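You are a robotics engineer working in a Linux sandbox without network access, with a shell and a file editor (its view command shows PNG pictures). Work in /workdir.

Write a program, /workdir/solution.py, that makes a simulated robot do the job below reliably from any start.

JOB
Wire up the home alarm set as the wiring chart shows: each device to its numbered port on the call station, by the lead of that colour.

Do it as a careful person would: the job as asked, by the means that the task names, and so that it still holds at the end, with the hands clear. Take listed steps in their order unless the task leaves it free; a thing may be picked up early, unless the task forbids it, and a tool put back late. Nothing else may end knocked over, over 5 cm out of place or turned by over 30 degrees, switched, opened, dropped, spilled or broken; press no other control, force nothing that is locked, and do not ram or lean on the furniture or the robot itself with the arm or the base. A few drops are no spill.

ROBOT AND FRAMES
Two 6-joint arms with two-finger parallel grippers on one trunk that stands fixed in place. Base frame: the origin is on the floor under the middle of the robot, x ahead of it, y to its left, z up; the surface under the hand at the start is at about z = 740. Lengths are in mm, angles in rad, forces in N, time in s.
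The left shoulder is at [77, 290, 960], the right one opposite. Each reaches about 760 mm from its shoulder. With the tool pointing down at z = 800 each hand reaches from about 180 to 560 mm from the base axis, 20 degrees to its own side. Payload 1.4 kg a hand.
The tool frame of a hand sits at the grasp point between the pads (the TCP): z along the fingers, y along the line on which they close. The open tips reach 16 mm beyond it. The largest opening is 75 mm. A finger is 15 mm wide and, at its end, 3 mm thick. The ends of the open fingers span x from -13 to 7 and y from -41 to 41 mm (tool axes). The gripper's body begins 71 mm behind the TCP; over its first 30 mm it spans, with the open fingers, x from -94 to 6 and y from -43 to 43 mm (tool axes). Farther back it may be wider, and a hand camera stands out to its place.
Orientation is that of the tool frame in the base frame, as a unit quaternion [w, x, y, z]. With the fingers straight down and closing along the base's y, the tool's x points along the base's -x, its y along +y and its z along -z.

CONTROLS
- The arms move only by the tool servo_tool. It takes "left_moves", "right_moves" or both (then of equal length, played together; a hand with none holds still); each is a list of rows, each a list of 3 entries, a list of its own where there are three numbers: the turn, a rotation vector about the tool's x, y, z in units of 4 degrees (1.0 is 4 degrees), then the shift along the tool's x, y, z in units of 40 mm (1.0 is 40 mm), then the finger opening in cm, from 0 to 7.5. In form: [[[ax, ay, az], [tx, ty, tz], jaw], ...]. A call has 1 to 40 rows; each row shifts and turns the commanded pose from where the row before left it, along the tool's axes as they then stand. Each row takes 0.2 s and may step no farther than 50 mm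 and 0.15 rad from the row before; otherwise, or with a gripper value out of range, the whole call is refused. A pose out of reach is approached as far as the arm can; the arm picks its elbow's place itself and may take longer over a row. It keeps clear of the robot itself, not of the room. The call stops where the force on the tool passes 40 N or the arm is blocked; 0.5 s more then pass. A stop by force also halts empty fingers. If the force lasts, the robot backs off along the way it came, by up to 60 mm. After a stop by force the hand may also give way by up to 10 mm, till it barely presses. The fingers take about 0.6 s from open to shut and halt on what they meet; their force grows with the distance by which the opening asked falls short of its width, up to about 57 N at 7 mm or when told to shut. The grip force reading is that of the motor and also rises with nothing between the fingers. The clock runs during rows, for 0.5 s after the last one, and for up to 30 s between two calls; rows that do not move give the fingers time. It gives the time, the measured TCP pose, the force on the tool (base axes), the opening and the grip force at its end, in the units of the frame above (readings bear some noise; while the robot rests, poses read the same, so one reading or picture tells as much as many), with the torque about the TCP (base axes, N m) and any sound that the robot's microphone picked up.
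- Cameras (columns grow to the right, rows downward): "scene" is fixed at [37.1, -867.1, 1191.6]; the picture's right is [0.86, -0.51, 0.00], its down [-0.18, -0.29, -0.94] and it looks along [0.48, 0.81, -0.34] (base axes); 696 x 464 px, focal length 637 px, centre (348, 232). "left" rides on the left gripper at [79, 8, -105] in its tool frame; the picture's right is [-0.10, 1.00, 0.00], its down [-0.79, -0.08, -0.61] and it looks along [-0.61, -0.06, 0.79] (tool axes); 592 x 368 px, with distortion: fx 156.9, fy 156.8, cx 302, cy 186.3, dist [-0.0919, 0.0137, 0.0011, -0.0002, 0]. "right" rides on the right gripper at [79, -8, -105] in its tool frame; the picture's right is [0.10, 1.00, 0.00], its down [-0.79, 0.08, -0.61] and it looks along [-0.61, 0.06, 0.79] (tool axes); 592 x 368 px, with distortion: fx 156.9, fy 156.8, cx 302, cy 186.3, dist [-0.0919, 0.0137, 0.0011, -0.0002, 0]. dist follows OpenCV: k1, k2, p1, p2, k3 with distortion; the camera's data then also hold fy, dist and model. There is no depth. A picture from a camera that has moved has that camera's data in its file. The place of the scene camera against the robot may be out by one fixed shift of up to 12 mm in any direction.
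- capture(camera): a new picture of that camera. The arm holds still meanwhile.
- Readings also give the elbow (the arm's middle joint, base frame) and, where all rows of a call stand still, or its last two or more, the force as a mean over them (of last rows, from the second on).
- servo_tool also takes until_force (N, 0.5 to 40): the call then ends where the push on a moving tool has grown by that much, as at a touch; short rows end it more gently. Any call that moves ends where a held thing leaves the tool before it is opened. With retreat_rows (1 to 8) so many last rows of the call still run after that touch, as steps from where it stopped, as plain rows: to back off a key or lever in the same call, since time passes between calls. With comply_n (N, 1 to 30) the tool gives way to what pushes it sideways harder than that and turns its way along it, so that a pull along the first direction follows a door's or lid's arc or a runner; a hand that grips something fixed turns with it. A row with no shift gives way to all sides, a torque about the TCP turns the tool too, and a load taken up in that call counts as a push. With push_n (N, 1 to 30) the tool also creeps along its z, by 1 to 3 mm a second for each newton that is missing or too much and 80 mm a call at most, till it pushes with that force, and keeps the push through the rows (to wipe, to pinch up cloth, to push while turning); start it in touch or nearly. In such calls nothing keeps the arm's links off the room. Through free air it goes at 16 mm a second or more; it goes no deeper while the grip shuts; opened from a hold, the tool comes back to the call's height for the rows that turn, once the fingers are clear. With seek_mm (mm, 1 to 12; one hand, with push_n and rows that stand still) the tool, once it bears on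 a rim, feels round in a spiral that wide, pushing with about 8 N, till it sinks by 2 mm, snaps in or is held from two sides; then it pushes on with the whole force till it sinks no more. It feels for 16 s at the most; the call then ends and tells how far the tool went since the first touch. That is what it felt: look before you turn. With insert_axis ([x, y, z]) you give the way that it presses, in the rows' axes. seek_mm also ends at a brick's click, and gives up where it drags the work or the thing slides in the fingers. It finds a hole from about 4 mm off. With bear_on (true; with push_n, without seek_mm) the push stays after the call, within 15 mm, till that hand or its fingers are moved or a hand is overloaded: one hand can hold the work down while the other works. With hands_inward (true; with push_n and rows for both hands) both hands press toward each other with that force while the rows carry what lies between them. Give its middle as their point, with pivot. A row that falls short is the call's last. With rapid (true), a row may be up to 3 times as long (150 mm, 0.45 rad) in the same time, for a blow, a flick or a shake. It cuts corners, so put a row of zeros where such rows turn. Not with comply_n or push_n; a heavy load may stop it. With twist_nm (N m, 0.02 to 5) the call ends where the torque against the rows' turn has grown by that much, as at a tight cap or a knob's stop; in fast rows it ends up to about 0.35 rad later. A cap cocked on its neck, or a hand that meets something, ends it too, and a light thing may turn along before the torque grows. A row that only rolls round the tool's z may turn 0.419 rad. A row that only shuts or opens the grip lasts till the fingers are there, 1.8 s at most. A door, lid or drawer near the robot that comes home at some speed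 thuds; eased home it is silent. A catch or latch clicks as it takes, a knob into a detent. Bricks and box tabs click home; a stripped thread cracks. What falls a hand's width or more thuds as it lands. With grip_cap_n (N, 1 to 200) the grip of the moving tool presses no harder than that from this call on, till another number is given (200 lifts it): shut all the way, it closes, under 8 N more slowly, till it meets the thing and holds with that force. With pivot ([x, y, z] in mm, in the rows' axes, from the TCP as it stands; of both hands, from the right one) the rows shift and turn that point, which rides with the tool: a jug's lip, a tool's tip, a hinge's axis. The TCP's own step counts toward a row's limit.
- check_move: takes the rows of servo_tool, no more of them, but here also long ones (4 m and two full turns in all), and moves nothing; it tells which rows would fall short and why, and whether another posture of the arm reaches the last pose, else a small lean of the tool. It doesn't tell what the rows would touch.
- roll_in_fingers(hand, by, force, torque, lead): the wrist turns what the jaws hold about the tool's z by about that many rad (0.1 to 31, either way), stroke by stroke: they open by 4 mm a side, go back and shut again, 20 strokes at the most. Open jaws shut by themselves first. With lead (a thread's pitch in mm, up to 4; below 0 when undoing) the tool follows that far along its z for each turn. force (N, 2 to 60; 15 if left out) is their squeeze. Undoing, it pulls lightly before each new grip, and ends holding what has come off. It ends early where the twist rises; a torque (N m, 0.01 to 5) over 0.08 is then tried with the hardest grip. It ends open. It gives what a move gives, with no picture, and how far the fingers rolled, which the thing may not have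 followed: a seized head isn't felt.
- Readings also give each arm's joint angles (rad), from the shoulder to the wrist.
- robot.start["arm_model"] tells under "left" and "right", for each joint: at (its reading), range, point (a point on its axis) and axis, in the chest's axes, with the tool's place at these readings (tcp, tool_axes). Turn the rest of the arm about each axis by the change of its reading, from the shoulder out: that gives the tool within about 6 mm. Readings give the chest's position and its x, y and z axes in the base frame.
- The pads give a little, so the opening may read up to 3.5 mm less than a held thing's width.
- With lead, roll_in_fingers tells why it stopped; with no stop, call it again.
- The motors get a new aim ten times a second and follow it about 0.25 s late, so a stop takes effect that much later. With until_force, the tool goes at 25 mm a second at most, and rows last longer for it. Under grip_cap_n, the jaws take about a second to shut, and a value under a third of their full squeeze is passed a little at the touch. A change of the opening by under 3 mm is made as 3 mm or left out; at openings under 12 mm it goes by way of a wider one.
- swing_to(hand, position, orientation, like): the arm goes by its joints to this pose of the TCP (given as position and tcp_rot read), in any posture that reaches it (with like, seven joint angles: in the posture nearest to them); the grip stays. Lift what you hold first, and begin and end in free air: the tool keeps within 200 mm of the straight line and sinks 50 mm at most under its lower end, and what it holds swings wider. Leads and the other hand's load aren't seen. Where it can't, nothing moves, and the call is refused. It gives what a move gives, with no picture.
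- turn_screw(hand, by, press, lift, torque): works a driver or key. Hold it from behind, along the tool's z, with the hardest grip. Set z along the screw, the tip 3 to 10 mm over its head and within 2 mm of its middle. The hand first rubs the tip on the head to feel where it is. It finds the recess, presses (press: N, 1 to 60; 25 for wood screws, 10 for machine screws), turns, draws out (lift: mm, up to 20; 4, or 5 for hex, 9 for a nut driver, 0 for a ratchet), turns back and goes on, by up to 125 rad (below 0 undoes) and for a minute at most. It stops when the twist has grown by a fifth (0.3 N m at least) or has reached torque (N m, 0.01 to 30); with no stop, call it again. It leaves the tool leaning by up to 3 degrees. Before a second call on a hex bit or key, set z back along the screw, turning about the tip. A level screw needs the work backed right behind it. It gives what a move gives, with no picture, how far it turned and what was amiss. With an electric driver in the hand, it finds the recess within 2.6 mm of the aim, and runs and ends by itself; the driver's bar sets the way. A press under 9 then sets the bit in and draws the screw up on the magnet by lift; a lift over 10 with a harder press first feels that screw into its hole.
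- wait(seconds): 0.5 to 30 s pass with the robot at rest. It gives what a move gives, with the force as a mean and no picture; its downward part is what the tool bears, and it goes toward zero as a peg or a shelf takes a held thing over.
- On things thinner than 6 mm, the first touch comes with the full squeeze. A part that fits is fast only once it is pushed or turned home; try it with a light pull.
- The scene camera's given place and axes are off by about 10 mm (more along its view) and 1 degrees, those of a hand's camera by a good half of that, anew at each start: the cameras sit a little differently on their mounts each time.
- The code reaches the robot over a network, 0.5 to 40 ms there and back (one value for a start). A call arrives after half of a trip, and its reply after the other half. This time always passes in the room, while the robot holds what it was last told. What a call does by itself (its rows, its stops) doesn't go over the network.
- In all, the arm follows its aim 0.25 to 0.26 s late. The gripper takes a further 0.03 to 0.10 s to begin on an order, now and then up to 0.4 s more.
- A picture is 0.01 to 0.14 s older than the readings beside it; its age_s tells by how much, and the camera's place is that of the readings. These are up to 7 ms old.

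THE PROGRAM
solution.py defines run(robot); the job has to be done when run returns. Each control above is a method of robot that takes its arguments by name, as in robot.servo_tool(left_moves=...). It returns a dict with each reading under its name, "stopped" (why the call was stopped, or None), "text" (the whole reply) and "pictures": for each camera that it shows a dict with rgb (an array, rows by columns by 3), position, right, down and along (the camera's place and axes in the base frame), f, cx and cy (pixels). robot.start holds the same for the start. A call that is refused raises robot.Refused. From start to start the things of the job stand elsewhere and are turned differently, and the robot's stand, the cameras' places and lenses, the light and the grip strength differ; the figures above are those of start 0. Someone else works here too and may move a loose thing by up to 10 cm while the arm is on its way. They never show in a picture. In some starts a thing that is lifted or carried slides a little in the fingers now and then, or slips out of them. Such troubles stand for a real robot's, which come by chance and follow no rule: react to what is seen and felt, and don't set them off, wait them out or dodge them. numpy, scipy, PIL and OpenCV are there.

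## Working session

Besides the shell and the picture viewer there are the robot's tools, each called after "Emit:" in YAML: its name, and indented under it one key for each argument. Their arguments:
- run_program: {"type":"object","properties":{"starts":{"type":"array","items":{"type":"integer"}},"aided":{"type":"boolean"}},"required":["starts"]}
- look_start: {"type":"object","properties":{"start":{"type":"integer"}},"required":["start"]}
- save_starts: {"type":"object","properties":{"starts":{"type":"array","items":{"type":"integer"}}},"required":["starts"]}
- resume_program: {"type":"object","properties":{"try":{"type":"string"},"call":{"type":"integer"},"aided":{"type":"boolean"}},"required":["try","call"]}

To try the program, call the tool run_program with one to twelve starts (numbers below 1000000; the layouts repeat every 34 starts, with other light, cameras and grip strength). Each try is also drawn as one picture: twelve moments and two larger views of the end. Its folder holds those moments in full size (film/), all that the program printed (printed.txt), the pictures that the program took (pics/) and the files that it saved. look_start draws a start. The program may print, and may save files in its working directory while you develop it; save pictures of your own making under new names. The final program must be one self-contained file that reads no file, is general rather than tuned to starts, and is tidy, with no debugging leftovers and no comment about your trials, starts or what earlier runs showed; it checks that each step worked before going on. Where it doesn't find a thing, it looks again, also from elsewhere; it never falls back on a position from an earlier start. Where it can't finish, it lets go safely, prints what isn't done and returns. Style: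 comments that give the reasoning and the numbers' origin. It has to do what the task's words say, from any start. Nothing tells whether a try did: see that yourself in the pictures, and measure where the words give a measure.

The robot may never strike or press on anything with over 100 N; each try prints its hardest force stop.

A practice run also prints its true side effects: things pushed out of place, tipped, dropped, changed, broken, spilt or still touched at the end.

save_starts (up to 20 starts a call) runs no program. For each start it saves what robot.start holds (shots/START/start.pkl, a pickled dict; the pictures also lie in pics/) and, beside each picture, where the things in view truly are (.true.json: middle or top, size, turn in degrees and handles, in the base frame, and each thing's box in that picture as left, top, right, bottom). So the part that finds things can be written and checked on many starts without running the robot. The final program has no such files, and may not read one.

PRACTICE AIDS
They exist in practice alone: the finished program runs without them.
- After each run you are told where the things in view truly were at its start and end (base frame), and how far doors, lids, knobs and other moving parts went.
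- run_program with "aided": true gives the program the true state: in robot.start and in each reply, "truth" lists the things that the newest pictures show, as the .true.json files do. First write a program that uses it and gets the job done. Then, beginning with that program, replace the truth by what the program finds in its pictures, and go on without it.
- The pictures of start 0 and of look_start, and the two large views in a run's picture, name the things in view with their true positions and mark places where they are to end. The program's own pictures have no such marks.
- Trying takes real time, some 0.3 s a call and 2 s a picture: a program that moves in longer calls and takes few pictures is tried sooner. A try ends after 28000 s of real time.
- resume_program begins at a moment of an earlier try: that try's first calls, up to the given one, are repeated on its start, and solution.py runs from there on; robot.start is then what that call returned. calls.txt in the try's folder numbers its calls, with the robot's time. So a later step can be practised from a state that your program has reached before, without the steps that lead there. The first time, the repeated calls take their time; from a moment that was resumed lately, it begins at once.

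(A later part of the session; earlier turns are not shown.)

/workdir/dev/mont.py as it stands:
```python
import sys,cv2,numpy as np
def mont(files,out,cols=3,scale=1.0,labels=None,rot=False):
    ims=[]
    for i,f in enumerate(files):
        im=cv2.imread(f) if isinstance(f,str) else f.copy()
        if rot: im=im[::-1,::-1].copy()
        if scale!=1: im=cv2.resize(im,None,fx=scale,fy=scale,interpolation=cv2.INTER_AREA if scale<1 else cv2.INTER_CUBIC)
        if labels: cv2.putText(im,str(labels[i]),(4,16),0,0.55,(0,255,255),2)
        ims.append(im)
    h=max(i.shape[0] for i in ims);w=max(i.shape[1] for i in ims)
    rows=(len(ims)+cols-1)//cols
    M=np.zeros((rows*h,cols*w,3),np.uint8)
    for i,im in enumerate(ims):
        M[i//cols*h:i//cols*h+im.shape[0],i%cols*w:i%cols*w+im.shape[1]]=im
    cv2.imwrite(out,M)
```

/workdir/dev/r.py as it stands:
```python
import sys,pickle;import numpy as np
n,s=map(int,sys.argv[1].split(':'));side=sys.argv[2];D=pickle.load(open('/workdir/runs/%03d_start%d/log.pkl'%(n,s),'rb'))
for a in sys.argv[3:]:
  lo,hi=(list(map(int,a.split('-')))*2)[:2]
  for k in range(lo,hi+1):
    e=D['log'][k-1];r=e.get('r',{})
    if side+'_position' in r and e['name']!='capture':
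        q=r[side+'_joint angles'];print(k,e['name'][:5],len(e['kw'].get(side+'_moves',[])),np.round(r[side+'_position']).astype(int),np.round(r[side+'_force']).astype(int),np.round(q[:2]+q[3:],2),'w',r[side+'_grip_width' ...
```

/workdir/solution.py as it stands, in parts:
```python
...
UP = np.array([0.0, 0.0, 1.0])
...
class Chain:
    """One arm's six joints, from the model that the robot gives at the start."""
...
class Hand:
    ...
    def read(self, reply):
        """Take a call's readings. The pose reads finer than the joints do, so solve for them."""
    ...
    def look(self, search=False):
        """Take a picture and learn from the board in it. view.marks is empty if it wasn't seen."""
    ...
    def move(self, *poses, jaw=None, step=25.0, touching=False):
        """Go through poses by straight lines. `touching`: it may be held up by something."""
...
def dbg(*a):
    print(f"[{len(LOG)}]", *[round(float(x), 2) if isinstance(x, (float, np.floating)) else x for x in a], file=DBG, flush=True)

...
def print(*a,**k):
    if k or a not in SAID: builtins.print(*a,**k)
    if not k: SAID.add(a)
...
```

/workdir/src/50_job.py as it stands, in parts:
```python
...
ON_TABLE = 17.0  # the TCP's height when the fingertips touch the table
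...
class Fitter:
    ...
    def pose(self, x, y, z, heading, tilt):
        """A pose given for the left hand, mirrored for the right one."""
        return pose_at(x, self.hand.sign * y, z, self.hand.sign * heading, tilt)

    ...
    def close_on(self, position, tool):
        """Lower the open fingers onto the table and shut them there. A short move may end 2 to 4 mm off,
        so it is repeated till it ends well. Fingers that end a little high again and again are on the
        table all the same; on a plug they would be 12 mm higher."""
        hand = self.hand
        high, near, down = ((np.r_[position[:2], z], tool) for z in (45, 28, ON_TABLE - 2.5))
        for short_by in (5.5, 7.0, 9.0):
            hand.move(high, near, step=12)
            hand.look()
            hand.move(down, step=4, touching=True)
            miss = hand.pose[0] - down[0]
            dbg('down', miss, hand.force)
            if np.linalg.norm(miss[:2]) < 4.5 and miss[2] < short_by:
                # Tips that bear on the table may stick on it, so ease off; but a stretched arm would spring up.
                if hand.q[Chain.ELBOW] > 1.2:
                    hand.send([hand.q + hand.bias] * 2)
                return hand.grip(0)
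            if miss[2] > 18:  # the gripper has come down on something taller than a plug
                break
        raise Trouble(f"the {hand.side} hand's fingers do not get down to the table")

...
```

Emit:
run_program:
  starts: [2059,2060,2061,2062,2063,2064,2066,2068,2069,2070,2071,2073]

```text
start 2059: the program ran to its end; ended at 476 s after 307 calls; force stops 0; side effects: none; picture: runs/036_start2059/film.png
truly, at the start (base frame, mm): green lead middle [581.0, 283.0, 743.0]; green plug middle [656.0, 309.0, 746.0], turned -51.0 degrees; green plug middle [689.0, 269.0, 746.0], turned -51.0 degrees; red lead middle [320.0, 243.0, 743.0]; red plug middle [426.0, 272.0, 746.0], turned -89.0 degrees; red plug middle [427.0, 220.0, 746.0], turned -89.0 degrees; yellow lead middle [271.0, -250.0, 741.0]; yellow plug middle [377.0, -273.0, 746.0], turned -115.0 degrees; yellow plug middle [355.0, -320.0, 746.0], turned -115.0 degrees; blue lead middle [611.0, -366.0, 743.0]; blue plug middle [713.0, -405.0, 746.0], turned -125.0 degrees; medicine cup middle [370.0, -540.0, 760.0], turned -90.0 degrees; air filter middle [395.0, -640.0, 754.0], turned -90.0 degrees; mist baffle middle [475.0, -530.0, 754.0], turned -90.0 degrees; chestnut bar middle [495.0, 680.0, 748.0], turned -2.0 degrees
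truly, at the end (base frame, mm): green lead middle [402.0, 133.0, 767.0]; green plug middle [463.0, 238.0, 774.0], turned -89.0 degrees; green plug middle [463.0, 22.0, 774.0], turned -91.0 degrees; red lead middle [368.0, 108.0, 757.0]; red plug middle [463.0, 66.0, 774.0], turned -90.0 degrees; red plug middle [463.0, 150.0, 774.0], turned -90.0 degrees; yellow lead middle [366.0, -100.0, 759.0]; yellow plug middle [463.0, -138.0, 774.0], turned -90.0 degrees; yellow plug middle [463.0, -66.0, 774.0], turned -89.0 degrees; blue lead middle [383.0, -124.0, 765.0]; blue plug middle [463.0, -225.0, 774.0], turned -90.0 degrees; blue plug middle [463.0, -22.0, 774.0], turned -89.0 degrees; medicine cup middle [370.0, -540.0, 760.0], turned -90.0 degrees; mist baffle middle [475.0, -530.0, 754.0], turned -90.0 degrees; air filter middle [395.0, -640.0, 754.0], turned -90.0 degrees; chestnut bar middle [495.0, 680.0, 748.0], turned -2.0 degrees
All eight plugs are home.

start 2060: the program ran to its end; ended at 489 s after 320 calls; force stops 0; side effects: none; picture: runs/036_start2060/film.png
truly, at the start (base frame, mm): green lead middle [588.0, 270.0, 743.0]; red lead middle [433.0, 207.0, 743.0]; red plug middle [531.0, 254.0, 746.0], turned -78.0 degrees; yellow lead middle [288.0, -293.0, 742.0]; yellow plug middle [397.0, -285.0, 746.0], turned -99.0 degrees; yellow plug middle [388.0, -336.0, 746.0], turned -99.0 degrees; blue lead middle [461.0, -397.0, 743.0]; blue plug middle [563.0, -439.0, 746.0], turned -128.0 degrees; blue plug middle [530.0, -479.0, 746.0], turned -128.0 degrees; chestnut bar middle [495.0, 580.0, 748.0], turned -2.0 degrees; balm box middle [620.0, 580.0, 749.0], turned 2.0 degrees
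truly, at the end (base frame, mm): green lead middle [398.0, 27.0, 766.0]; green plug middle [463.0, 138.0, 774.0], turned -89.0 degrees; green plug middle [463.0, -78.0, 774.0], turned -90.0 degrees; red lead middle [369.0, 5.0, 758.0]; red plug middle [463.0, -34.0, 774.0], turned -90.0 degrees; red plug middle [463.0, 50.0, 774.0], turned -90.0 degrees; yellow lead middle [366.0, -199.0, 759.0]; yellow plug middle [463.0, -238.0, 774.0], turned -90.0 degrees; yellow plug middle [463.0, -166.0, 774.0], turned -90.0 degrees; blue lead middle [384.0, -224.0, 767.0]; blue plug middle [463.0, -325.0, 774.0], turned -90.0 degrees; blue plug middle [463.0, -122.0, 774.0], turned -90.0 degrees; medicine cup middle [370.0, -640.0, 760.0], turned -90.0 degrees; chestnut bar middle [495.0, 580.0, 748.0], turned -2.0 degrees; mist baffle middle [475.0, -630.0, 754.0], turned -90.0 degrees; air filter middle [395.0, -740.0, 754.0], turned -90.0 degrees
truly, parts that move: red mailer right inner wall turns from 90 (shut) to 0 (open) degrees: 0 at the start, 0 to 0 on the way, 0 at the end
All eight plugs are home.

start 2061: the program ran to its end; ended at 464 s after 315 calls; force stops 0; side effects: none; picture: runs/036_start2061/film.png
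truly, at the start (base frame, mm): green lead middle [609.0, 305.0, 743.0]; green plug middle [714.0, 321.0, 746.0], turned -91.0 degrees; green plug middle [713.0, 269.0, 746.0], turned -91.0 degrees; red lead middle [406.0, 391.0, 743.0]; red plug middle [511.0, 363.0, 746.0], turned -119.0 degrees; red plug middle [486.0, 317.0, 746.0], turned -119.0 degrees; yellow lead middle [297.0, -344.0, 742.0]; yellow plug middle [395.0, -296.0, 746.0], turned -78.0 degrees; yellow plug middle [406.0, -347.0, 746.0], turned -78.0 degrees; blue lead middle [452.0, -419.0, 743.0]; blue plug middle [552.0, -376.0, 746.0], turned -81.0 degrees; blue plug middle [561.0, -427.0, 746.0], turned -81.0 degrees
truly, at the end (base frame, mm): green lead middle [384.0, 128.0, 768.0]; green plug middle [463.0, 22.0, 774.0], turned -90.0 degrees; green plug middle [463.0, 238.0, 774.0], turned -90.0 degrees; red lead middle [367.0, 109.0, 759.0]; red plug middle [463.0, 66.0, 774.0], turned -90.0 degrees; red plug middle [463.0, 150.0, 774.0], turned -90.0 degrees; yellow lead middle [366.0, -101.0, 759.0]; yellow plug middle [463.0, -138.0, 774.0], turned -90.0 degrees; yellow plug middle [463.0, -66.0, 774.0], turned -90.0 degrees; blue lead middle [385.0, -123.0, 766.0]; blue plug middle [463.0, -225.0, 774.0], turned -90.0 degrees; blue plug middle [463.0, -22.0, 774.0], turned -90.0 degrees; medicine cup middle [370.0, -540.0, 760.0], turned -90.0 degrees; mist baffle middle [475.0, -530.0, 754.0], turned -90.0 degrees; air filter middle [395.0, -640.0, 754.0], turned -90.0 degrees; chestnut bar middle [495.0, 680.0, 748.0], turned -2.0 degrees
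All eight plugs are home.

start 2062: the program ran to its end; ended at 472 s after 325 calls; force stops 0; side effects: none; picture: runs/036_start2062/film.png
truly, at the start (base frame, mm): green lead middle [563.0, 365.0, 743.0]; green plug middle [666.0, 331.0, 746.0], turned -122.0 degrees; green plug middle [638.0, 287.0, 746.0], turned -122.0 degrees; red lead middle [271.0, 223.0, 741.0]; red plug middle [371.0, 266.0, 746.0], turned -81.0 degrees; red plug middle [380.0, 215.0, 746.0], turned -81.0 degrees; yellow lead middle [314.0, -326.0, 743.0]; yellow plug middle [421.0, -342.0, 746.0], turned -112.0 degrees; yellow plug middle [401.0, -390.0, 746.0], turned -112.0 degrees; blue lead middle [593.0, -479.0, 743.0]; blue plug middle [698.0, -507.0, 746.0], turned -119.0 degrees; blue plug middle [673.0, -552.0, 746.0], turned -119.0 degrees
truly, at the end (base frame, mm): green lead middle [386.0, 30.0, 767.0]; green plug middle [463.0, -78.0, 774.0], turned -90.0 degrees; green plug middle [463.0, 138.0, 774.0], turned -90.0 degrees; red lead middle [368.0, 7.0, 759.0]; red plug middle [463.0, -34.0, 774.0], turned -90.0 degrees; red plug middle [463.0, 50.0, 774.0], turned -90.0 degrees; yellow lead middle [366.0, -200.0, 759.0]; yellow plug middle [463.0, -238.0, 774.0], turned -90.0 degrees; yellow plug middle [463.0, -166.0, 774.0], turned -90.0 degrees; blue lead middle [384.0, -224.0, 767.0]; blue plug middle [463.0, -325.0, 774.0], turned -90.0 degrees; blue plug middle [463.0, -122.0, 774.0], turned -89.0 degrees; medicine cup middle [370.0, -640.0, 760.0], turned -90.0 degrees; chestnut bar middle [495.0, 580.0, 748.0], turned -2.0 degrees; mist baffle middle [475.0, -630.0, 754.0], turned -90.0 degrees; air filter middle [395.0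, -740.0, 754.0], turned -90.0 degrees
All eight plugs are home.

start 2063: the program ran to its end; ended at 476 s after 314 calls; force stops 0; side effects: none; picture: runs/036_start2063/film.png
truly, at the start (base frame, mm): green lead middle [590.0, 435.0, 743.0]; green plug middle [697.0, 451.0, 746.0], turned -94.0 degrees; green plug middle [693.0, 399.0, 746.0], turned -94.0 degrees; red lead middle [447.0, 396.0, 743.0]; red plug middle [556.0, 402.0, 746.0], turned -101.0 degrees; red plug middle [546.0, 351.0, 746.0], turned -101.0 degrees; yellow lead middle [344.0, -179.0, 742.0]; yellow plug middle [451.0, -159.0, 746.0], turned -93.0 degrees; yellow plug middle [449.0, -211.0, 746.0], turned -93.0 degrees; blue lead middle [617.0, -362.0, 743.0]; blue plug middle [683.0, -276.0, 746.0], turned -52.0 degrees; blue plug middle [715.0, -316.0, 746.0], turned -52.0 degrees; medicine cup middle [420.0, -490.0, 760.0], turned -90.0 degrees; air filter middle [445.0, -590.0, 754.0], turned -90.0 degrees; mist baffle middle [525.0, -480.0, 754.0], turned -90.0 degrees
truly, at the end (base frame, mm): green lead middle [437.0, 180.0, 766.0]; green plug middle [513.0, 72.0, 774.0], turned -90.0 degrees; green plug middle [513.0, 288.0, 774.0], turned -89.0 degrees; red lead middle [417.0, 158.0, 759.0]; red plug middle [513.0, 116.0, 774.0], turned -90.0 degrees; red plug middle [513.0, 200.0, 774.0], turned -90.0 degrees; yellow lead middle [416.0, -52.0, 759.0]; yellow plug middle [513.0, -88.0, 774.0], turned -90.0 degrees; yellow plug middle [513.0, -16.0, 774.0], turned -89.0 degrees; blue lead middle [436.0, -73.0, 766.0]; blue plug middle [513.0, -175.0, 774.0], turned -90.0 degrees; blue plug middle [513.0, 28.0, 774.0], turned -89.0 degrees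; medicine cup middle [420.0, -490.0, 760.0], turned -90.0 degrees; mist baffle middle [525.0, -480.0, 754.0], turned -90.0 degrees; air filter middle [445.0, -590.0, 754.0], turned -90.0 degrees
All eight plugs are home.

start 2064: the program ran to its end; ended at 459 s after 303 calls; force stops 0; side effects: none; picture: runs/036_start2064/film.png
truly, at the start (base frame, mm): green lead middle [630.0, 444.0, 743.0]; green plug middle [737.0, 468.0, 746.0], turned -91.0 degrees; green plug middle [736.0, 416.0, 746.0], turned -91.0 degrees; red lead middle [388.0, 370.0, 743.0]; red plug middle [485.0, 419.0, 746.0], turned -77.0 degrees; red plug middle [497.0, 368.0, 746.0], turned -77.0 degrees; yellow lead middle [363.0, -258.0, 743.0]; yellow plug middle [472.0, -249.0, 746.0], turned -99.0 degrees; yellow plug middle [464.0, -300.0, 746.0], turned -99.0 degrees; blue lead middle [598.0, -287.0, 743.0]; blue plug middle [705.0, -306.0, 746.0], turned -114.0 degrees; blue plug middle [684.0, -353.0, 746.0], turned -114.0 degrees; medicine cup middle [420.0, -490.0, 760.0], turned -90.0 degrees; air filter middle [445.0, -590.0, 754.0], turned -90.0 degrees; mist baffle middle [525.0, -480.0, 754.0], turned -90.0 degrees
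truly, at the end (base frame, mm): green lead middle [438.0, 180.0, 766.0]; green plug middle [513.0, 72.0, 774.0], turned -90.0 degrees; green plug middle [513.0, 288.0, 774.0], turned -90.0 degrees; red lead middle [417.0, 158.0, 759.0]; red plug middle [513.0, 116.0, 774.0], turned -90.0 degrees; red plug middle [513.0, 200.0, 774.0], turned -90.0 degrees; yellow lead middle [416.0, -52.0, 759.0]; yellow plug middle [513.0, -88.0, 774.0], turned -90.0 degrees; yellow plug middle [513.0, -16.0, 774.0], turned -89.0 degrees; blue lead middle [434.0, -73.0, 767.0]; blue plug middle [513.0, -175.0, 774.0], turned -90.0 degrees; blue plug middle [513.0, 28.0, 774.0], turned -90.0 degrees; medicine cup middle [420.0, -490.0, 760.0], turned -90.0 degrees; mist baffle middle [525.0, -480.0, 754.0], turned -90.0 degrees; air filter middle [445.0, -590.0, 754.0], turned -90.0 degrees
All eight plugs are home.

start 2066: the program ran to its end; ended at 560 s after 389 calls; force stops 1, the hardest at 40 N; side effects: none; picture: runs/036_start2066/film.png
truly, at the start (base frame, mm): green lead middle [649.0, 316.0, 743.0]; green plug middle [748.0, 278.0, 746.0], turned -119.0 degrees; green plug middle [722.0, 232.0, 746.0], turned -119.0 degrees; red lead middle [484.0, 276.0, 743.0]; red plug middle [586.0, 315.0, 746.0], turned -83.0 degrees; red plug middle [593.0, 264.0, 746.0], turned -83.0 degrees; yellow lead middle [279.0, -362.0, 741.0]; yellow plug middle [387.0, -374.0, 746.0], turned -110.0 degrees; yellow plug middle [369.0, -423.0, 746.0], turned -110.0 degrees; blue lead middle [396.0, -439.0, 743.0]; blue plug middle [497.0, -392.0, 746.0], turned -101.0 degrees; blue plug middle [487.0, -443.0, 746.0], turned -101.0 degrees; medicine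 cup middle [370.0, -590.0, 760.0], turned -90.0 degrees; air filter middle [395.0, -690.0, 754.0], turned -90.0 degrees; mist baffle middle [475.0, -580.0, 754.0], turned -90.0 degrees; chestnut bar middle [495.0, 630.0, 748.0], turned -2.0 degrees
truly, at the end (base frame, mm): green lead middle [384.0, 79.0, 766.0]; green plug middle [463.0, 188.0, 774.0], turned 90.0 degrees; green plug middle [463.0, -28.0, 774.0], turned 90.0 degrees; red lead middle [367.0, 58.0, 758.0]; red plug middle [463.0, 16.0, 774.0], turned -90.0 degrees; red plug middle [463.0, 100.0, 774.0], turned -90.0 degrees; yellow lead middle [366.0, -146.0, 758.0]; yellow plug middle [463.0, -188.0, 774.0], turned -90.0 degrees; yellow plug middle [463.0, -116.0, 774.0], turned -90.0 degrees; blue lead middle [390.0, -171.0, 764.0]; blue plug middle [463.0, -275.0, 774.0], turned -90.0 degrees; blue plug middle [463.0, -72.0, 774.0], turned -90.0 degrees; medicine cup middle [370.0, -590.0, 760.0], turned -90.0 degrees; mist baffle middle [475.0, -580.0, 754.0], turned -90.0 degrees; air filter middle [395.0, -690.0, 754.0], turned -90.0 degrees; chestnut bar middle [495.0, 630.0, 748.0], turned -2.0 degrees
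All eight plugs are home.

start 2068: the program ran to its end; ended at 450 s after 298 calls; force stops 0; side effects: none; picture: runs/036_start2068/film.png
truly, at the start (base frame, mm): green lead middle [569.0, 344.0, 743.0]; green plug middle [670.0, 384.0, 746.0], turned -82.0 degrees; green plug middle [678.0, 332.0, 746.0], turned -82.0 degrees; red lead middle [310.0, 269.0, 743.0]; red plug middle [410.0, 313.0, 746.0], turned -80.0 degrees; red plug middle [419.0, 262.0, 746.0], turned -80.0 degrees; yellow lead middle [357.0, -286.0, 743.0]; yellow plug middle [463.0, -311.0, 746.0], turned -117.0 degrees; yellow plug middle [440.0, -358.0, 746.0], turned -117.0 degrees; blue lead middle [592.0, -421.0, 743.0]; blue plug middle [691.0, -376.0, 746.0], turned -80.0 degrees; blue plug middle [700.0, -428.0, 746.0], turned -80.0 degrees
truly, at the end (base frame, mm): green lead middle [385.0, 131.0, 766.0]; green plug middle [463.0, 22.0, 774.0], turned -90.0 degrees; green plug middle [463.0, 238.0, 774.0], turned -90.0 degrees; red lead middle [367.0, 108.0, 759.0]; red plug middle [463.0, 66.0, 774.0], turned -90.0 degrees; red plug middle [463.0, 150.0, 774.0], turned -90.0 degrees; yellow lead middle [369.0, -94.0, 758.0]; yellow plug middle [463.0, -138.0, 774.0], turned -90.0 degrees; yellow plug middle [463.0, -66.0, 774.0], turned -90.0 degrees; blue lead middle [396.0, -119.0, 765.0]; blue plug middle [463.0, -22.0, 774.0], turned -90.0 degrees; blue plug middle [463.0, -225.0, 774.0], turned -91.0 degrees; medicine cup middle [370.0, -540.0, 760.0], turned -90.0 degrees; mist baffle middle [475.0, -530.0, 754.0], turned -90.0 degrees; air filter middle [395.0, -640.0, 754.0], turned -90.0 degrees; chestnut bar middle [495.0, 680.0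, 748.0], turned -2.0 degrees
All eight plugs are home.

start 2069: the program ran to its end; ended at 416 s after 283 calls; force stops 0; side effects: none; picture: runs/036_start2069/film.png
truly, at the start (base frame, mm): green lead middle [442.0, 403.0, 743.0]; green plug middle [537.0, 456.0, 746.0], turned -74.0 degrees; green plug middle [551.0, 406.0, 746.0], turned -74.0 degrees; red lead middle [313.0, 203.0, 743.0]; red plug middle [404.0, 264.0, 746.0], turned -70.0 degrees; red plug middle [421.0, 215.0, 746.0], turned -70.0 degrees; yellow lead middle [281.0, -208.0, 742.0]; yellow plug middle [387.0, -233.0, 746.0], turned -117.0 degrees; yellow plug middle [364.0, -279.0, 746.0], turned -117.0 degrees; blue lead middle [400.0, -342.0, 743.0]; blue plug middle [500.0, -385.0, 746.0], turned -129.0 degrees; blue plug middle [468.0, -426.0, 746.0], turned -129.0 degrees; wiring chart middle [720.0, 106.0, 873.0], turned -82.0 degrees
truly, at the end (base frame, mm): green lead middle [388.0, 130.0, 767.0]; green plug middle [463.0, 22.0, 774.0], turned -90.0 degrees; green plug middle [463.0, 238.0, 774.0], turned -90.0 degrees; red lead middle [367.0, 108.0, 759.0]; red plug middle [463.0, 66.0, 774.0], turned -90.0 degrees; red plug middle [463.0, 150.0, 774.0], turned -90.0 degrees; yellow lead middle [366.0, -101.0, 759.0]; yellow plug middle [463.0, -138.0, 774.0], turned -90.0 degrees; yellow plug middle [463.0, -66.0, 774.0], turned -90.0 degrees; blue lead middle [387.0, -123.0, 765.0]; blue plug middle [463.0, -225.0, 774.0], turned -90.0 degrees; blue plug middle [463.0, -22.0, 774.0], turned -89.0 degrees; medicine cup middle [370.0, -540.0, 760.0], turned -90.0 degrees; mist baffle middle [475.0, -530.0, 754.0], turned -90.0 degrees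; air filter middle [395.0, -640.0, 754.0], turned -90.0 degrees; chestnut bar middle [495.0, 680.0, 748.0], turned -2.0 degrees
All eight plugs are home.

start 2070: the program ran to its end; ended at 473 s after 313 calls; force stops 0; side effects: none; picture: runs/036_start2070/film.png
truly, at the start (base frame, mm): green lead middle [526.0, 327.0, 743.0]; red lead middle [384.0, 319.0, 743.0]; red plug middle [483.0, 366.0, 746.0], turned -78.0 degrees; red plug middle [493.0, 315.0, 746.0], turned -78.0 degrees; yellow lead middle [292.0, -402.0, 742.0]; yellow plug middle [374.0, -331.0, 746.0], turned -63.0 degrees; yellow plug middle [397.0, -378.0, 746.0], turned -63.0 degrees; blue lead middle [455.0, -492.0, 743.0]; blue plug middle [541.0, -430.0, 746.0], turned -62.0 degrees; blue plug middle [565.0, -476.0, 746.0], turned -62.0 degrees; chestnut bar middle [495.0, 680.0, 748.0], turned -2.0 degrees
truly, at the end (base frame, mm): green lead middle [386.0, 130.0, 766.0]; green plug middle [463.0, 22.0, 774.0], turned -90.0 degrees; green plug middle [463.0, 238.0, 774.0], turned -90.0 degrees; red lead middle [367.0, 109.0, 759.0]; red plug middle [463.0, 66.0, 774.0], turned -90.0 degrees; red plug middle [463.0, 150.0, 774.0], turned -90.0 degrees; yellow lead middle [366.0, -101.0, 759.0]; yellow plug middle [463.0, -138.0, 774.0], turned -90.0 degrees; yellow plug middle [463.0, -66.0, 774.0], turned -89.0 degrees; blue lead middle [386.0, -122.0, 767.0]; blue plug middle [463.0, -225.0, 774.0], turned -90.0 degrees; blue plug middle [463.0, -22.0, 774.0], turned -90.0 degrees; medicine cup middle [370.0, -540.0, 760.0], turned -90.0 degrees; mist baffle middle [475.0, -530.0, 754.0], turned -90.0 degrees; air filter middle [395.0, -640.0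, 754.0], turned -90.0 degrees; chestnut bar middle [495.0, 680.0, 748.0], turned -2.0 degrees
All eight plugs are home.

start 2071: the program ran to its end; ended at 524 s after 333 calls; force stops 0; side effects: none; picture: runs/036_start2071/film.png
truly, at the start (base frame, mm): green lead middle [623.0, 410.0, 743.0]; green plug middle [732.0, 399.0, 746.0], turned -109.0 degrees; green plug middle [714.0, 350.0, 746.0], turned -109.0 degrees; red lead middle [419.0, 331.0, 743.0]; red plug middle [527.0, 351.0, 746.0], turned -94.0 degrees; red plug middle [523.0, 299.0, 746.0], turned -94.0 degrees; yellow lead middle [313.0, -265.0, 743.0]; yellow plug middle [413.0, -224.0, 746.0], turned -81.0 degrees; yellow plug middle [421.0, -275.0, 746.0], turned -81.0 degrees; blue lead middle [607.0, -343.0, 743.0]; blue plug middle [713.0, -318.0, 746.0], turned -91.0 degrees; blue plug middle [712.0, -370.0, 746.0], turned -91.0 degrees; chestnut bar middle [495.0, 680.0, 748.0], turned -2.0 degrees
truly, at the end (base frame, mm): green lead middle [386.0, 130.0, 767.0]; green plug middle [463.0, 22.0, 774.0], turned -91.0 degrees; green plug middle [463.0, 238.0, 774.0], turned -89.0 degrees; red lead middle [367.0, 108.0, 759.0]; red plug middle [463.0, 66.0, 774.0], turned -90.0 degrees; red plug middle [463.0, 150.0, 774.0], turned -90.0 degrees; yellow lead middle [366.0, -101.0, 759.0]; yellow plug middle [463.0, -138.0, 774.0], turned -90.0 degrees; yellow plug middle [463.0, -66.0, 774.0], turned -90.0 degrees; blue lead middle [383.0, -124.0, 766.0]; blue plug middle [463.0, -225.0, 774.0], turned -90.0 degrees; blue plug middle [463.0, -22.0, 774.0], turned -90.0 degrees; medicine cup middle [370.0, -540.0, 760.0], turned -90.0 degrees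; mist baffle middle [475.0, -530.0, 754.0], turned -90.0 degrees; air filter middle [395.0, -640.0, 754.0], turned -90.0 degrees; chestnut bar middle [495.0, 680.0, 748.0], turned -2.0 degrees
All eight plugs are home.

start 2073: the program ran to its end; ended at 443 s after 301 calls; force stops 0; side effects: none; picture: runs/036_start2073/film.png
truly, at the start (base frame, mm): green lead middle [547.0, 427.0, 743.0]; green plug middle [650.0, 463.0, 746.0], turned -85.0 degrees; green plug middle [655.0, 411.0, 746.0], turned -85.0 degrees; red lead middle [321.0, 386.0, 743.0]; red plug middle [398.0, 464.0, 746.0], turned -59.0 degrees; red plug middle [425.0, 419.0, 746.0], turned -59.0 degrees; yellow lead middle [293.0, -256.0, 742.0]; yellow plug middle [393.0, -213.0, 746.0], turned -81.0 degrees; yellow plug middle [401.0, -265.0, 746.0], turned -81.0 degrees; blue lead middle [505.0, -338.0, 743.0]; blue plug middle [608.0, -302.0, 746.0], turned -85.0 degrees; blue plug middle [613.0, -353.0, 746.0], turned -85.0 degrees
truly, at the end (base frame, mm): green lead middle [386.0, 230.0, 766.0]; green plug middle [463.0, 122.0, 774.0], turned -90.0 degrees; green plug middle [463.0, 338.0, 774.0], turned -90.0 degrees; red lead middle [367.0, 207.0, 759.0]; red plug middle [463.0, 166.0, 774.0], turned -89.0 degrees; red plug middle [463.0, 250.0, 774.0], turned -90.0 degrees; yellow lead middle [366.0, -1.0, 759.0]; yellow plug middle [463.0, -38.0, 774.0], turned -90.0 degrees; yellow plug middle [463.0, 34.0, 774.0], turned -90.0 degrees; blue lead middle [386.0, -23.0, 766.0]; blue plug middle [463.0, -125.0, 774.0], turned -90.0 degrees; blue plug middle [463.0, 78.0, 774.0], turned -90.0 degrees; medicine cup middle [370.0, -440.0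, 760.0], turned -90.0 degrees; air filter middle [395.0, -540.0, 754.0], turned -90.0 degrees; mist baffle middle [475.0, -430.0, 754.0], turned -90.0 degrees
All eight plugs are home.
```

```bash
cd /workdir; python dev/sum.py 36 | cut -c1-900
```

```text
2059: S S 69:tow g 82:handy 1 30 S 110:tow g S S S 219:tow b S S (307 calls)
2060: 11:tow r S S 83:tow g 96:handy 1 21 S 124:tow g S S S 233:tow b S S (320 calls)
2061: 13:tow r S S 85:tow g 99:handy 0 21 S S S S 226:tow b S S (315 calls)
2062: S 63:MISS S 81:tow g S 150:MISS S S S 239:tow b S S (325 calls)
2063: 13:tow r S S 85:tow g S S S S 224:tow b S S 296:gap3.5/0.9 (314 calls)
2064: S S 71:tow g S S S S 214:tow b S S 285:gap3.7/0.95 (303 calls)
2066: 11:tow r S S 85:tow g 99:tow g 115:tow g 131:tow g 149:tow g 172:stop(force) S S S 266:tow y S S S (389 calls)
2068: S S 69:tow g S S S S 211:tow b 225:handy 1 21 S S (298 calls)
2069: S S 69:tow g S S 171:stop(blocked) S 201:stop(blocked) S S S 276:gap3.4/0.97 (283 calls)
2070: 13:tow r S S 85:tow g S S S S 222:tow b S S (313 calls)
2071: 11:tow r 46:no 48:no S S 96:tow g 132:no 134:no 140:gap5.1/0.91 S S S S 247:tow b S S (333 calls)
2073: S S 71:tow g S S S S 212:tow b S S (301 calls)
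ctl mean [-0.4  0.  -0.2] sd [0.9 1.  1. ] max [2.7 3.4 3. ]
down mean [-0.1 -0.1  2.9] sd [1.1 0.9 0.6] bad 0 of 131
```

```bash
cd /workdir && awk -F'[][]' '$2>=80 && $2<=200' runs/036_start2066/dbg.txt | grep -v "tip\|gap " | cut -c1-170; python dev/r.py 36:2066 left 168-175; python dev/m.py 3 h 36:2066 85 89 94 99 108 115 124 131 140 149 165 171
```

```text
[85] survey green 2 [(array([244., 284.]), -28, 0.73, 47), (array([271., 329.]), -29, 0.65, 47)]
[85] tow green 1 33 25 0 1 50 0 [151.6 418.2  18. ] [-186.9  402.    23. ]
[87] cord 1.0 [-0.3 -1.2  0. ]
[90] down [-0.7 -1.8  2.7] [-2.1  0.9  4. ]
[91] cord width 1.7
[99] survey green 1 [(array([-113.,  392.]), 171, 0.66, 24), (array([-41., 375.]), -19, 0.63, 47)]
[99] tow green 0 15 10 0 1 50 0 [-97.5 390.8  18. ] [-126.8  340.8   23. ]
[101] cord 1.01 [-0.1 -1.5  0. ]
[104] down [1.5 0.  2.6] [-0.9 -0.4  4.7]
[106] cord width 2.6
[115] survey green 2 [(array([-64., 345.]), -8, 0.68, 47), (array([-69., 361.]), 17, 0.68, 47)]
[115] tow green 0 13 10 0 1 50 0 [-116.9  347.9   18. ] [-117.4  297.9   23. ]
[117] cord 0.98 [ 0. -0.  0.]
[120] down [-0.8  0.9  3.5] [ 0.1 -0.5  6.4]
[122] cord width 2.6
[131] survey green 2 [(array([-68., 318.]), 27, 0.96, 47), (array([-68., 295.]), 5, 0.95, 47)]
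[131] tow green 0 17 10 0 1 50 0 [-130.3  292.9   18. ] [-135.2  342.9   23. ]
[133] cord 1.02 [-0.1 -0.9  0. ]
[136] down [-0.8  0.7  2.9] [-0.2 -1.3  7.6]
[138] cord width 2.6
[149] survey green 3 [(array([-94., 297.]), -38, 0.78, 47), (array([-82., 303.]), -60, 0.73, 47)]
[149] tow green 1 19 10 0 1 50 0 [-131.6  362.6   18. ] [-144.6  412.6   23. ]
[151] cord 1.01 [-1.6 -3.   0. ]
[154] down [ 0.5 -0.1  3.1] [0.6 1.2 8.3]
[156] cord width 1.7
[167] survey green 3 [(array([-72., 426.]), 1, 1.0, 47), (array([-90., 293.]), -31, 0.97, 47)]
[167] handy 0 30.0
[169] hover 6 [(array([1.2, 0.2]), 1, 1.0)]
[172]   ! servo_tool stopped in row 5 (left hand): the force on the tool passed its limit at 40 N (the readings are from after the stop); the commanded pose is now the me
[172] down [-1.7  0.7  2.8] [-2.7  1.2  6. ]
[175] held [ 14.4   0.  -11. ] 0.36 10.6
[188] AIMED door [-5.1  0.7  1.1]
[190] pushed 9 9 [ 7.1  1.9 -0.7] [-3.8  0.9  1.8] True
[191] caught [ 7.1  1.9 -0.7] [0.6 1.6 0.2]
[192]   ! servo_tool None | heard: snap stops so far: 1, the hardest at 40 N
[192] pushed 26 24.89 [12.9 -0.  -0.2] [-2.7  0.5 -0.1] True
[199] survey green 1 [(array([-77., 414.]), 37, 0.98, 47)]
[199] handy 0 30.0
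168 servo 12 [373 251 864] [ 4 -2  0] [-0.   -0.12  2.61 -0.1   1.17 -0.37] w 29.7  
170 servo 10 [371 250 772] [1 1 4] [ 0.    0.32  2.74 -0.66  1.18 -0.35] w 29.7  
172 servo 5 [370 250 761] [-3  1  6] [ 0.    0.38  2.74 -0.72  1.18 -0.35] w 29.4 STOP 
173 servo 2 [370 250 761] [-4  1  5] [-0.    0.38  2.74 -0.72  1.18 -0.35] w 29.4  
174 servo 4 [371 251 761] [-1 -1  0] [-0.    0.38  2.74 -0.72  1.18 -0.35] w 10.6  
```

View /workdir/view/m.png

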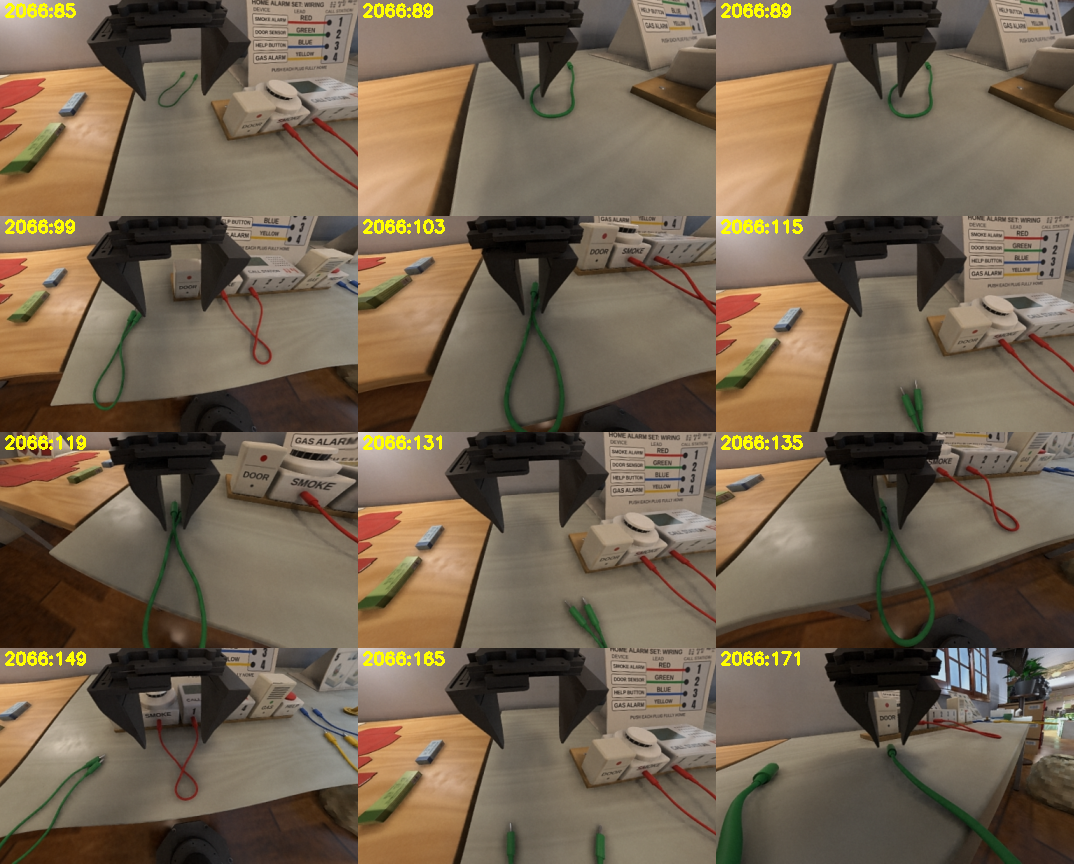

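```bash
cd /workdir && cp -r src src_v9 && python - <<'E'
p='src/50_job.py';t=open(p).read()
old=t[t.index("        high, near, down = "):t.index("                # Tips that bear")]
new='''        high, near, down = (np.r_[position[:2], z] for z in (45, 28, ON_TABLE))
        for high_by in (3.0, 4.5, 6.5):
            hand.move((high, tool), (near, tool), step=12)
            hand.look()
            # The aim lies a little below the table; less so with a folded arm, which is much stiffer.
            below = np.interp(hand.q[Chain.ELBOW], [2.3, 2.7], [2.5, 0.5])
            hand.move((down - below * UP, tool), step=4, touching=True)
            miss = hand.pose[0] - down
            dbg('down', miss, hand.force)
            if np.linalg.norm(miss[:2]) < 4.5 and miss[2] < high_by:
'''
t=t.replace(old,new).replace("if miss[2] > 18:","if miss[2] > 16:")
open(p,'w').write(t)
E
python build.py final && awk 'length>120{print FILENAME": "FNR": "length}' solution.py; grep -n "dbg\|DEV\|open(\|truth" solution.py; python - <<'E'
import ast,re
src=open('/workdir/solution.py').read();tree=ast.parse(src)
names=set()
for n in ast.walk(tree):
    if isinstance(n,(ast.FunctionDef,ast.ClassDef)):names.add(n.name)
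    if isinstance(n,ast.Name) and isinstance(n.ctx,ast.Store):names.add(n.id)
    if isinstance(n,ast.Attribute) and isinstance(n.ctx,ast.Store):names.add(n.attr)
    if isinstance(n,ast.alias):names.add(n.asname or n.name)
print([n for n in names if len(re.findall(r'\b%s\b'%n,src))<2])
# locals that are set and never read
for f in ast.walk(tree):
    if isinstance(f,ast.FunctionDef):
        st={n.id for n in ast.walk(f) if isinstance(n,ast.Name) and isinstance(n.ctx,ast.Store)}|{a.arg for a in f.args.args}
        ld={n.id for n in ast.walk(f) if isinstance(n,ast.Name) and isinstance(n.ctx,ast.Load)}
        if st-ld-{'_','self'}:print(f.name,st-ld-{'_','self'})
E
sed -n '/^# -* the job/,$p' solution.py | sed -n 1,300p
```

```text
1264 lines
['BOARD', 'run']
aim {'view'}
# ------------------------------------------------------------------ the job

# The set's printed wiring chart, under the hand on whose side each lead and its sockets are. The
# device comes first: it is nearer to the lead, so the lead's other end stays out on free table.
WIRING = {"left": [("red", "smoke"), ("red", "port 1"), ("green", "door"), ("green", "port 2")],
          "right": [("yellow", "gas"), ("yellow", "port 4"), ("blue", "help"), ("blue", "port 3")]}

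# At this tilt the gripper's nose clears the gas alarm, and the camera still clears the table.
TILT = 45.0
LEVEL = tool_axes(0, TILT)
FORWARD, LEFT = ahead(0), ahead(90)
JAW = 30.0  # the opening round a plug: 9 mm to spare a side, and clear of the next plug
NARROW_JAW = 21.0  # as much to spare round a cord, and half of it round a plug in a tight place
GRIP_BACK = 13.0  # the fingers take the back of a plug's body, so that they stay clear of the socket's face
ON_TABLE = 17.0  # the TCP's height when the fingertips touch the table
HOME_GAP = 3.5  # a plug that only rests on its catch stands 6 mm proud; pictures tell it to 2 mm


def pose_at(x, y, z, heading, tilt):
    return np.array([x, y, z], float), tool_axes(heading, tilt)


def grasp_pose(plug, z):
    return pose_at(*plug.at(-GRIP_BACK)[:2], z, plug.heading, TILT)


def bend(plug):
    """By how many degrees a plug's cord turns to the left on its way to the lead's middle."""
    steps = np.diff(plug.cord[:MIDDLE], axis=0)
    headings = np.degrees(np.unwrap(np.arctan2(steps[:, 1], steps[:, 0])))
    return headings[-3:].mean() - headings[0]


def in_front(plugs):
    """Whether these plugs lie before the board rather than beside it."""
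    return max(plug.middle[0] for plug in plugs) < 25


def bold(attempt):
    """A cord that lies over another one stands off the table, where the fingers miss it. So every
    third attempt goes for the plug itself, even where that means brushing other cords aside."""
    return attempt % 3 == 2


def cluttered(views, plug, k, heading, jaw):
    """Whether anything but that stretch of lead lies where the fingers come down round point k of a cord.
    A cord that hangs in the air seems to lie elsewhere in each view, so one clear view is enough."""
    along, aside = np.mgrid[-12:13:2.0, -jaw / 2 - 5:jaw / 2 + 6:2.0]
    points = np.r_[plug.cord[k, :2], 3] + along[..., None] * ahead(heading) + aside[..., None] * ahead(heading + 90)
    own = np.arange(len(plug.cord))[max(0, k - 8):k + 9]
    widths = np.where(own < PLUG_END, BODY_RADIUS, CORD_RADIUS) + 5.5  # with the picture's blur
    foreign = np.all(np.linalg.norm(points[:, :, None] - plug.cord[own], axis=3) > widths, 2)
    for view in views:
        shown = {colour: purity_at([view], colour, points) > 0.4 for colour in COLOURS}
        if shown[plug.colour].sum() > 12 and all(np.sum(there & (foreign | (colour != plug.colour))) <= 3
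                                                 for colour, there in shown.items()):
            return False
    return True


class Fitter:
    """One hand at work. `filled` is shared by both: the colour of the plug in each socket that has one."""

    def __init__(self, robot, side, filled):
        self.hand, self.filled = Hand(robot, side), filled
        self.troubles = (Trouble, robot.Refused)
        self.knows_board, self.taken_at, self.towed_at = False, None, []
        # Sockets that a plug was brought to, where it was heard to snap, and where it was then seen home.
        self.begun, self.snapped, self.home = set(), set(), set()

    def pose(self, x, y, z, heading, tilt):
        """A pose given for the left hand, mirrored for the right one."""
        return pose_at(x, self.hand.sign * y, z, self.hand.sign * heading, tilt)

    def sockets_of(self, colour):
        return [SOCKETS[socket] for socket, there in self.filled.items() if there == colour]

    def park(self):
        """Go up and out to this hand's side, clear of the work and of the other hand."""
        position, tool = self.pose(-200, 380, 230, 0, 10)
        try:
            self.hand.travel((position - [0, self.hand.state[1], 0], tool), step=40)
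        except self.troubles as trouble:
            print(f"{trouble}; it only rises")
            self.hand.rise(position[2])

    def find_board(self):
        """Find the board, then look at it from several postures, so that the joints' errors show."""
        hand = self.hand
        for place in ((-140, 70, 125, 0, 40), (-170, 20, 140, 0, 35), (-150, 150, 150, -15, 30), (-130, 0, 110, 5, 45)):
            hand.move(self.pose(*place), jaw=40, step=40)
            if hand.look(search=True).marks:
                break
        else:
            raise Trouble(f"the {hand.side} hand's camera does not find the alarm set")
        for place in ((-100, 50, 95, 15, 45), (-130, 190, 110, -25, 35)):
            hand.move(self.pose(*place), step=40)
            hand.look()
        # With the fingers down over bare table, their tips show where the camera sits.
        for place in ((-170, 100, 90, -10, 5), (-150, 30, 80, 0, 5), (-160, 180, 80, -20, 0)):
            hand.move(self.pose(*place), step=40)
            if hand.learn_seat(hand.look()):
                break
        self.knows_board = True

    # ---- finding a lead

    def survey(self, colour, least_views):
        """The lead's loose plugs, each with its cord, and the views that were taken. It looks from
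        one place after another, before the board and beside it, till it is sure of a plug."""
        seated = [np.array([-BODY_HALF, y, SOCKET_Z]) for y in self.sockets_of(colour)]
        loose, views, found, plugs = 2 - len(seated), [], [], []
        for place in ((-100, 280, 130, 0, 0), (10, 380, 150, 0, 15), (-110, 130, 120, 0, 0),
                      (-70, 390, 120, 10, 5), (60, 420, 110, 0, 25), (-150, 240, 100, 15, 0)):
            if not self.hand.can_hold(self.pose(*place), 75):
                continue
            self.hand.travel(self.pose(*place), jaw=75, step=40)
            view = self.hand.look()
            views.append(view)
            # Leave out what is beyond this hand's reach, and the plug that is already in.
            found += [plug for plug in find_plugs(view, colour) if self.hand.sign * plug.middle[1] > -120
                      and all(np.linalg.norm(view.project(plug.middle) - view.project(s)) > 12 for s in seated)]
            plugs = []
            for plug in sorted(found, key=lambda plug: -plug.score):
                plug.cord = trace_cord(views, colour, plug)
                # Only what has a cord is a plug, and each counts once.
                if len(plug.cord) > PLUG_END + 7 and all(np.linalg.norm(plug.middle - p.middle) > 12 for p in plugs):
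                    plugs.append(plug)
            sure = [plug for plug in plugs if plug.score > 0.6]
            if sure and len(views) >= max(least_views, 1 if len(sure) >= loose else 2):
                plugs = sure
                break
        if not plugs:
            raise Trouble(f"no loose {colour} plug is in sight")
        return sorted(plugs[:loose], key=self.outerness), views

    def outerness(self, plug):
        """Less for the plug on the board's side of a lead: its cord bends outward. Taken first,
        it leaves the lead uncrossed. A degree of bend counts as 2 mm of place."""
        return self.hand.sign * (2 * bend(plug) + plug.middle[1])

    def handy(self, plug, views, jaw):
        """Whether a plug can be taken as it lies, for a socket."""
        return (abs(plug.heading) < 100 and not cluttered(views, plug, 5, plug.heading, jaw)
                and self.hand.can_hold(grasp_pose(plug, 18), jaw)
                and self.hand.can_visit([grasp_pose(plug, 120), grasp_pose(plug, 18)], jaw))

    # ---- taking hold

    def close_on(self, position, tool):
        """Lower the open fingers onto the table and shut them there. A short move may end 2 to 4 mm off,
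        so it is repeated till it ends well. Fingers that end a little high again and again are on the
        table all the same; on a plug they would be 12 mm higher."""
        hand = self.hand
        high, near, down = (np.r_[position[:2], z] for z in (45, 28, ON_TABLE))
        for high_by in (3.0, 4.5, 6.5):
            hand.move((high, tool), (near, tool), step=12)
            hand.look()
            # The aim lies a little below the table; less so with a folded arm, which is much stiffer.
            below = np.interp(hand.q[Chain.ELBOW], [2.3, 2.7], [2.5, 0.5])
            hand.move((down - below * UP, tool), step=4, touching=True)
            miss = hand.pose[0] - down
            if np.linalg.norm(miss[:2]) < 4.5 and miss[2] < high_by:
                # Tips that bear on the table may stick on it, so ease off; but a stretched arm would spring up.
                if hand.q[Chain.ELBOW] > 1.2:
                    hand.send([hand.q + hand.bias] * 2)
                return hand.grip(0)
            if miss[2] > 16:  # the gripper has come down on something taller than a plug
                break
        raise Trouble(f"the {hand.side} hand's fingers do not get down to the table")

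    def pick(self, plug, jaw):
        """Take a plug from the table. Returns where it is in the hand's level frame."""
        hand, colour = self.hand, plug.colour
        # From this high the camera looks down on the plug at 45 degrees, with the wrist as it will grasp.
        hand.travel(grasp_pose(plug, 120), jaw=jaw)
        view = hand.look()
        again = [p for p in find_plugs(view, colour, plug.middle)
                 if np.linalg.norm(p.middle - plug.middle) < 15 and abs(wrap(p.heading - plug.heading)) < 25]
        if not again:
            raise Trouble(f"the {colour} plug is no longer where it was seen")
        plug = again[0]
        self.close_on(*grasp_pose(plug, 0))
        if not hand.holds_plug():
            raise Trouble(f"the fingers missed the {colour} plug")
        self.taken_at = grasp_pose(plug, 22)
        hand.look()
        position, tool = hand.pose
        frame = tool @ LEVEL.T
        # The readings and the intended grasp are each good to a millimetre or two, so take their mean.
        middle = ((plug.middle - position) @ frame * [1, 0, 1] + [GRIP_BACK, 0, BODY_RADIUS - ON_TABLE]) / 2
        held = Plug(middle, 0, np.degrees(np.arcsin((plug.axis @ frame)[2])))
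        hand.rise(82)
        return held

    def free_spot(self, colour, views, attempt):
        """The y of a place before the board that is free of other leads: just beyond the board's
        end, or a hand's length beside the plug that is already in, since the cord will swing the
        loose one round to point away from that. Each attempt tries another distance."""
        tied, sign = self.sockets_of(colour), self.hand.sign
        spots = tied[0] + sign * np.arange(60, 230, 20) if tied else sign * np.arange(230, 410, 20)
        liked = (tied[0] + sign * 185 if tied else sign * 330) + sign * 30 * (0, 1, -1)[attempt % 3]
        x, y = np.mgrid[-120:-30:3.0, -60:60:3.0]

        def cost(spot):
            points = np.stack([x, y + spot, 0 * x], -1)
            crowd = sum(np.sum(purity_at(views, other, points) > 0.4) for other in COLOURS if other != colour)
            return 5 * crowd + abs(spot - liked)

        return min(spots, key=cost)

    def plan_tow(self, plugs, views, attempt):
        """The best way to tow a lead that the arm can go: the plug, the number of the point on its
        cord, the opening, the pose to take it in, and the poses to drag it by."""
        hand, colour = self.hand, plugs[0].colour
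        tied, spot = self.sockets_of(colour), self.free_spot(colour, views, attempt)
        # A tied lead is taken at its plug. A loose one is taken 12 cm from its end, so that both plugs
        # follow, or at 8 cm if they only have to be parted. Each attempt varies this a little.
        parting = not tied and in_front(plugs)
        best = (PLUG_END - 1 if tied else 17 if parting else 25) + (0, 2, -2)[attempt % 3]
        plug_only = bool(tied) and bold(attempt)

        @functools.cache
        def grasp(n, k, tilt, skew):
            plug, jaw = plugs[n], JAW if k < PLUG_END and not plug_only else NARROW_JAW
            way = plug.cord[k - 1] - plug.cord[k + 1]
            heading = np.degrees(np.arctan2(way[1], way[0])) + skew
            tool = tool_axes(heading, tilt)
            # The fingers' end meets the cord: its middle if they are upright, else its lower corner.
            pose = np.r_[(plug.cord[k] - tool @ [min(7, tilt / 3), 0, 16])[:2], 18], tool
            possible = hand.sees(raised(pose, 37), plug.cord[k]) and hand.can_hold(pose, jaw)
            return pose, heading, jaw, possible, cluttered(views, plug, k, heading, jaw)

        @functools.cache
        def failures(n, k):
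            """How often a tow has begun at this point: it failed, or the lead would be gone from there."""
            return sum(np.linalg.norm(plugs[n].cord[:k + 1][-1] - point) < 12 for point in self.towed_at)

        def cost(choice):
            """In steps along the cord. `share` is how much of the turn toward the board the hand makes."""
            n, k, tilt, skew, share, aside, crowded = choice
            toward_other = 0 if tied else max(0, share * plugs[n].heading * np.sign(bend(plugs[n])))
            return (abs(k - best) + n + abs(tilt - 10) / 5 + abs(skew) / 10 + 50 * crowded + toward_other / 8
                    + (1 - share) * (1 + abs(plugs[n].heading) / 3) + (50 - aside) / 4
                    + 100 * (plug_only and k >= PLUG_END) + 20 * failures(n, k))

        # The plugs of a loose lead trail close together; a last step aside parts them.
        choices = itertools.product(range(len(plugs)), range(1, MIDDLE + 2, 2), (-10, 0, 10, 25, 42),
                                    (0, -25, 25, 180, 155, -155), (1, 0.5, 0), (0,) if tied else (50, 0), (0, 1))
        for n, k, tilt, skew, share, aside, crowded in sorted(choices, key=cost):
            plug = plugs[n]
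            if k > len(plug.cord) - 5:
                continue
            pose, heading, jaw, possible, clutter = grasp(n, k, tilt, skew)
            if not possible or clutter != crowded:
                continue
            turn = rot(UP * np.radians(-share * plug.heading))
            # Farther back the table ends, or the arm would meet the robot's trunk.
            x = max(-68 + turn[0] @ (pose[0] - plug.middle), -215, 285 - hand.state[0])
            y = spot + turn[1] @ (pose[0] - (plug.middle if tied else plug.cord[:MIDDLE][-1]))
            y = pose[0][1] if parting and aside else y
            if tied:  # a quarter of the cord between the socket and the fingers is to stay slack
                shorter = min(1, 0.75 * 5 * (2 * MIDDLE - k) / np.hypot(x, y - tied[0]))
                x, y = shorter * x, tied[0] + shorter * (y - tied[0])
            way = [pose_at(*place, heading - share * plug.heading, min(tilt, 15))
                   for place in ((x + 20, y, 53), (x, y + aside * np.sign(bend(plug)), 23))]
            if hand.can_hold(way[1], jaw) and hand.can_visit([raised(pose, 70), pose, raised(pose, 34), *way], jaw):
                return plug, k, jaw, pose, way
        raise Trouble(f"the {colour} lead cannot be taken anywhere")

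    def tow(self, plugs, views, attempt):
        """Drag a lead till its loose plugs lie on free table, pointing at the board. The pads give
        by about the cord's thickness, so only the next survey can tell whether it came along."""
        hand = self.hand
        plug, k, jaw, pose, way = self.plan_tow(plugs, views, attempt)
        self.towed_at.append(plug.cord[k])
        hand.travel(raised(pose, 70), raised(pose, 37), jaw=jaw)
        across = np.arange(-12, 12.1, 1.0)[:, None] * pose[1][:, 1]
        shown = purity_at([hand.look()], plug.colour, plug.cord[k - 1:k + 2] + across[:, None]).mean(1)
        if shown.max() < 0.4:
            raise Trouble(f"the {plug.colour} cord is no longer where it was seen")
        self.close_on(pose[0] + np.average(across, 0, shown ** 4), pose[1])
        hand.rise(52)
        hand.travel(*way, step=12)
        hand.grip(jaw)
        hand.rise(85)

    def fetch(self, colour, attempt):
        """Take one of a lead's loose plugs. If they lie badly, tow the lead instead and return None."""
        plugs, views = self.survey(colour, 1 + attempt // 2)
        # From beside the board, a loose lead's other end would be drawn round the board's corner.
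        if self.sockets_of(colour) or in_front(plugs) or attempt > 5:
            for plug, jaw in itertools.product(plugs, (JAW, NARROW_JAW)):
                if self.handy(plug, views, jaw):
                    return self.pick(plug, jaw)
        self.tow(plugs, views, attempt)
        return None

    # ---- plugging in
```

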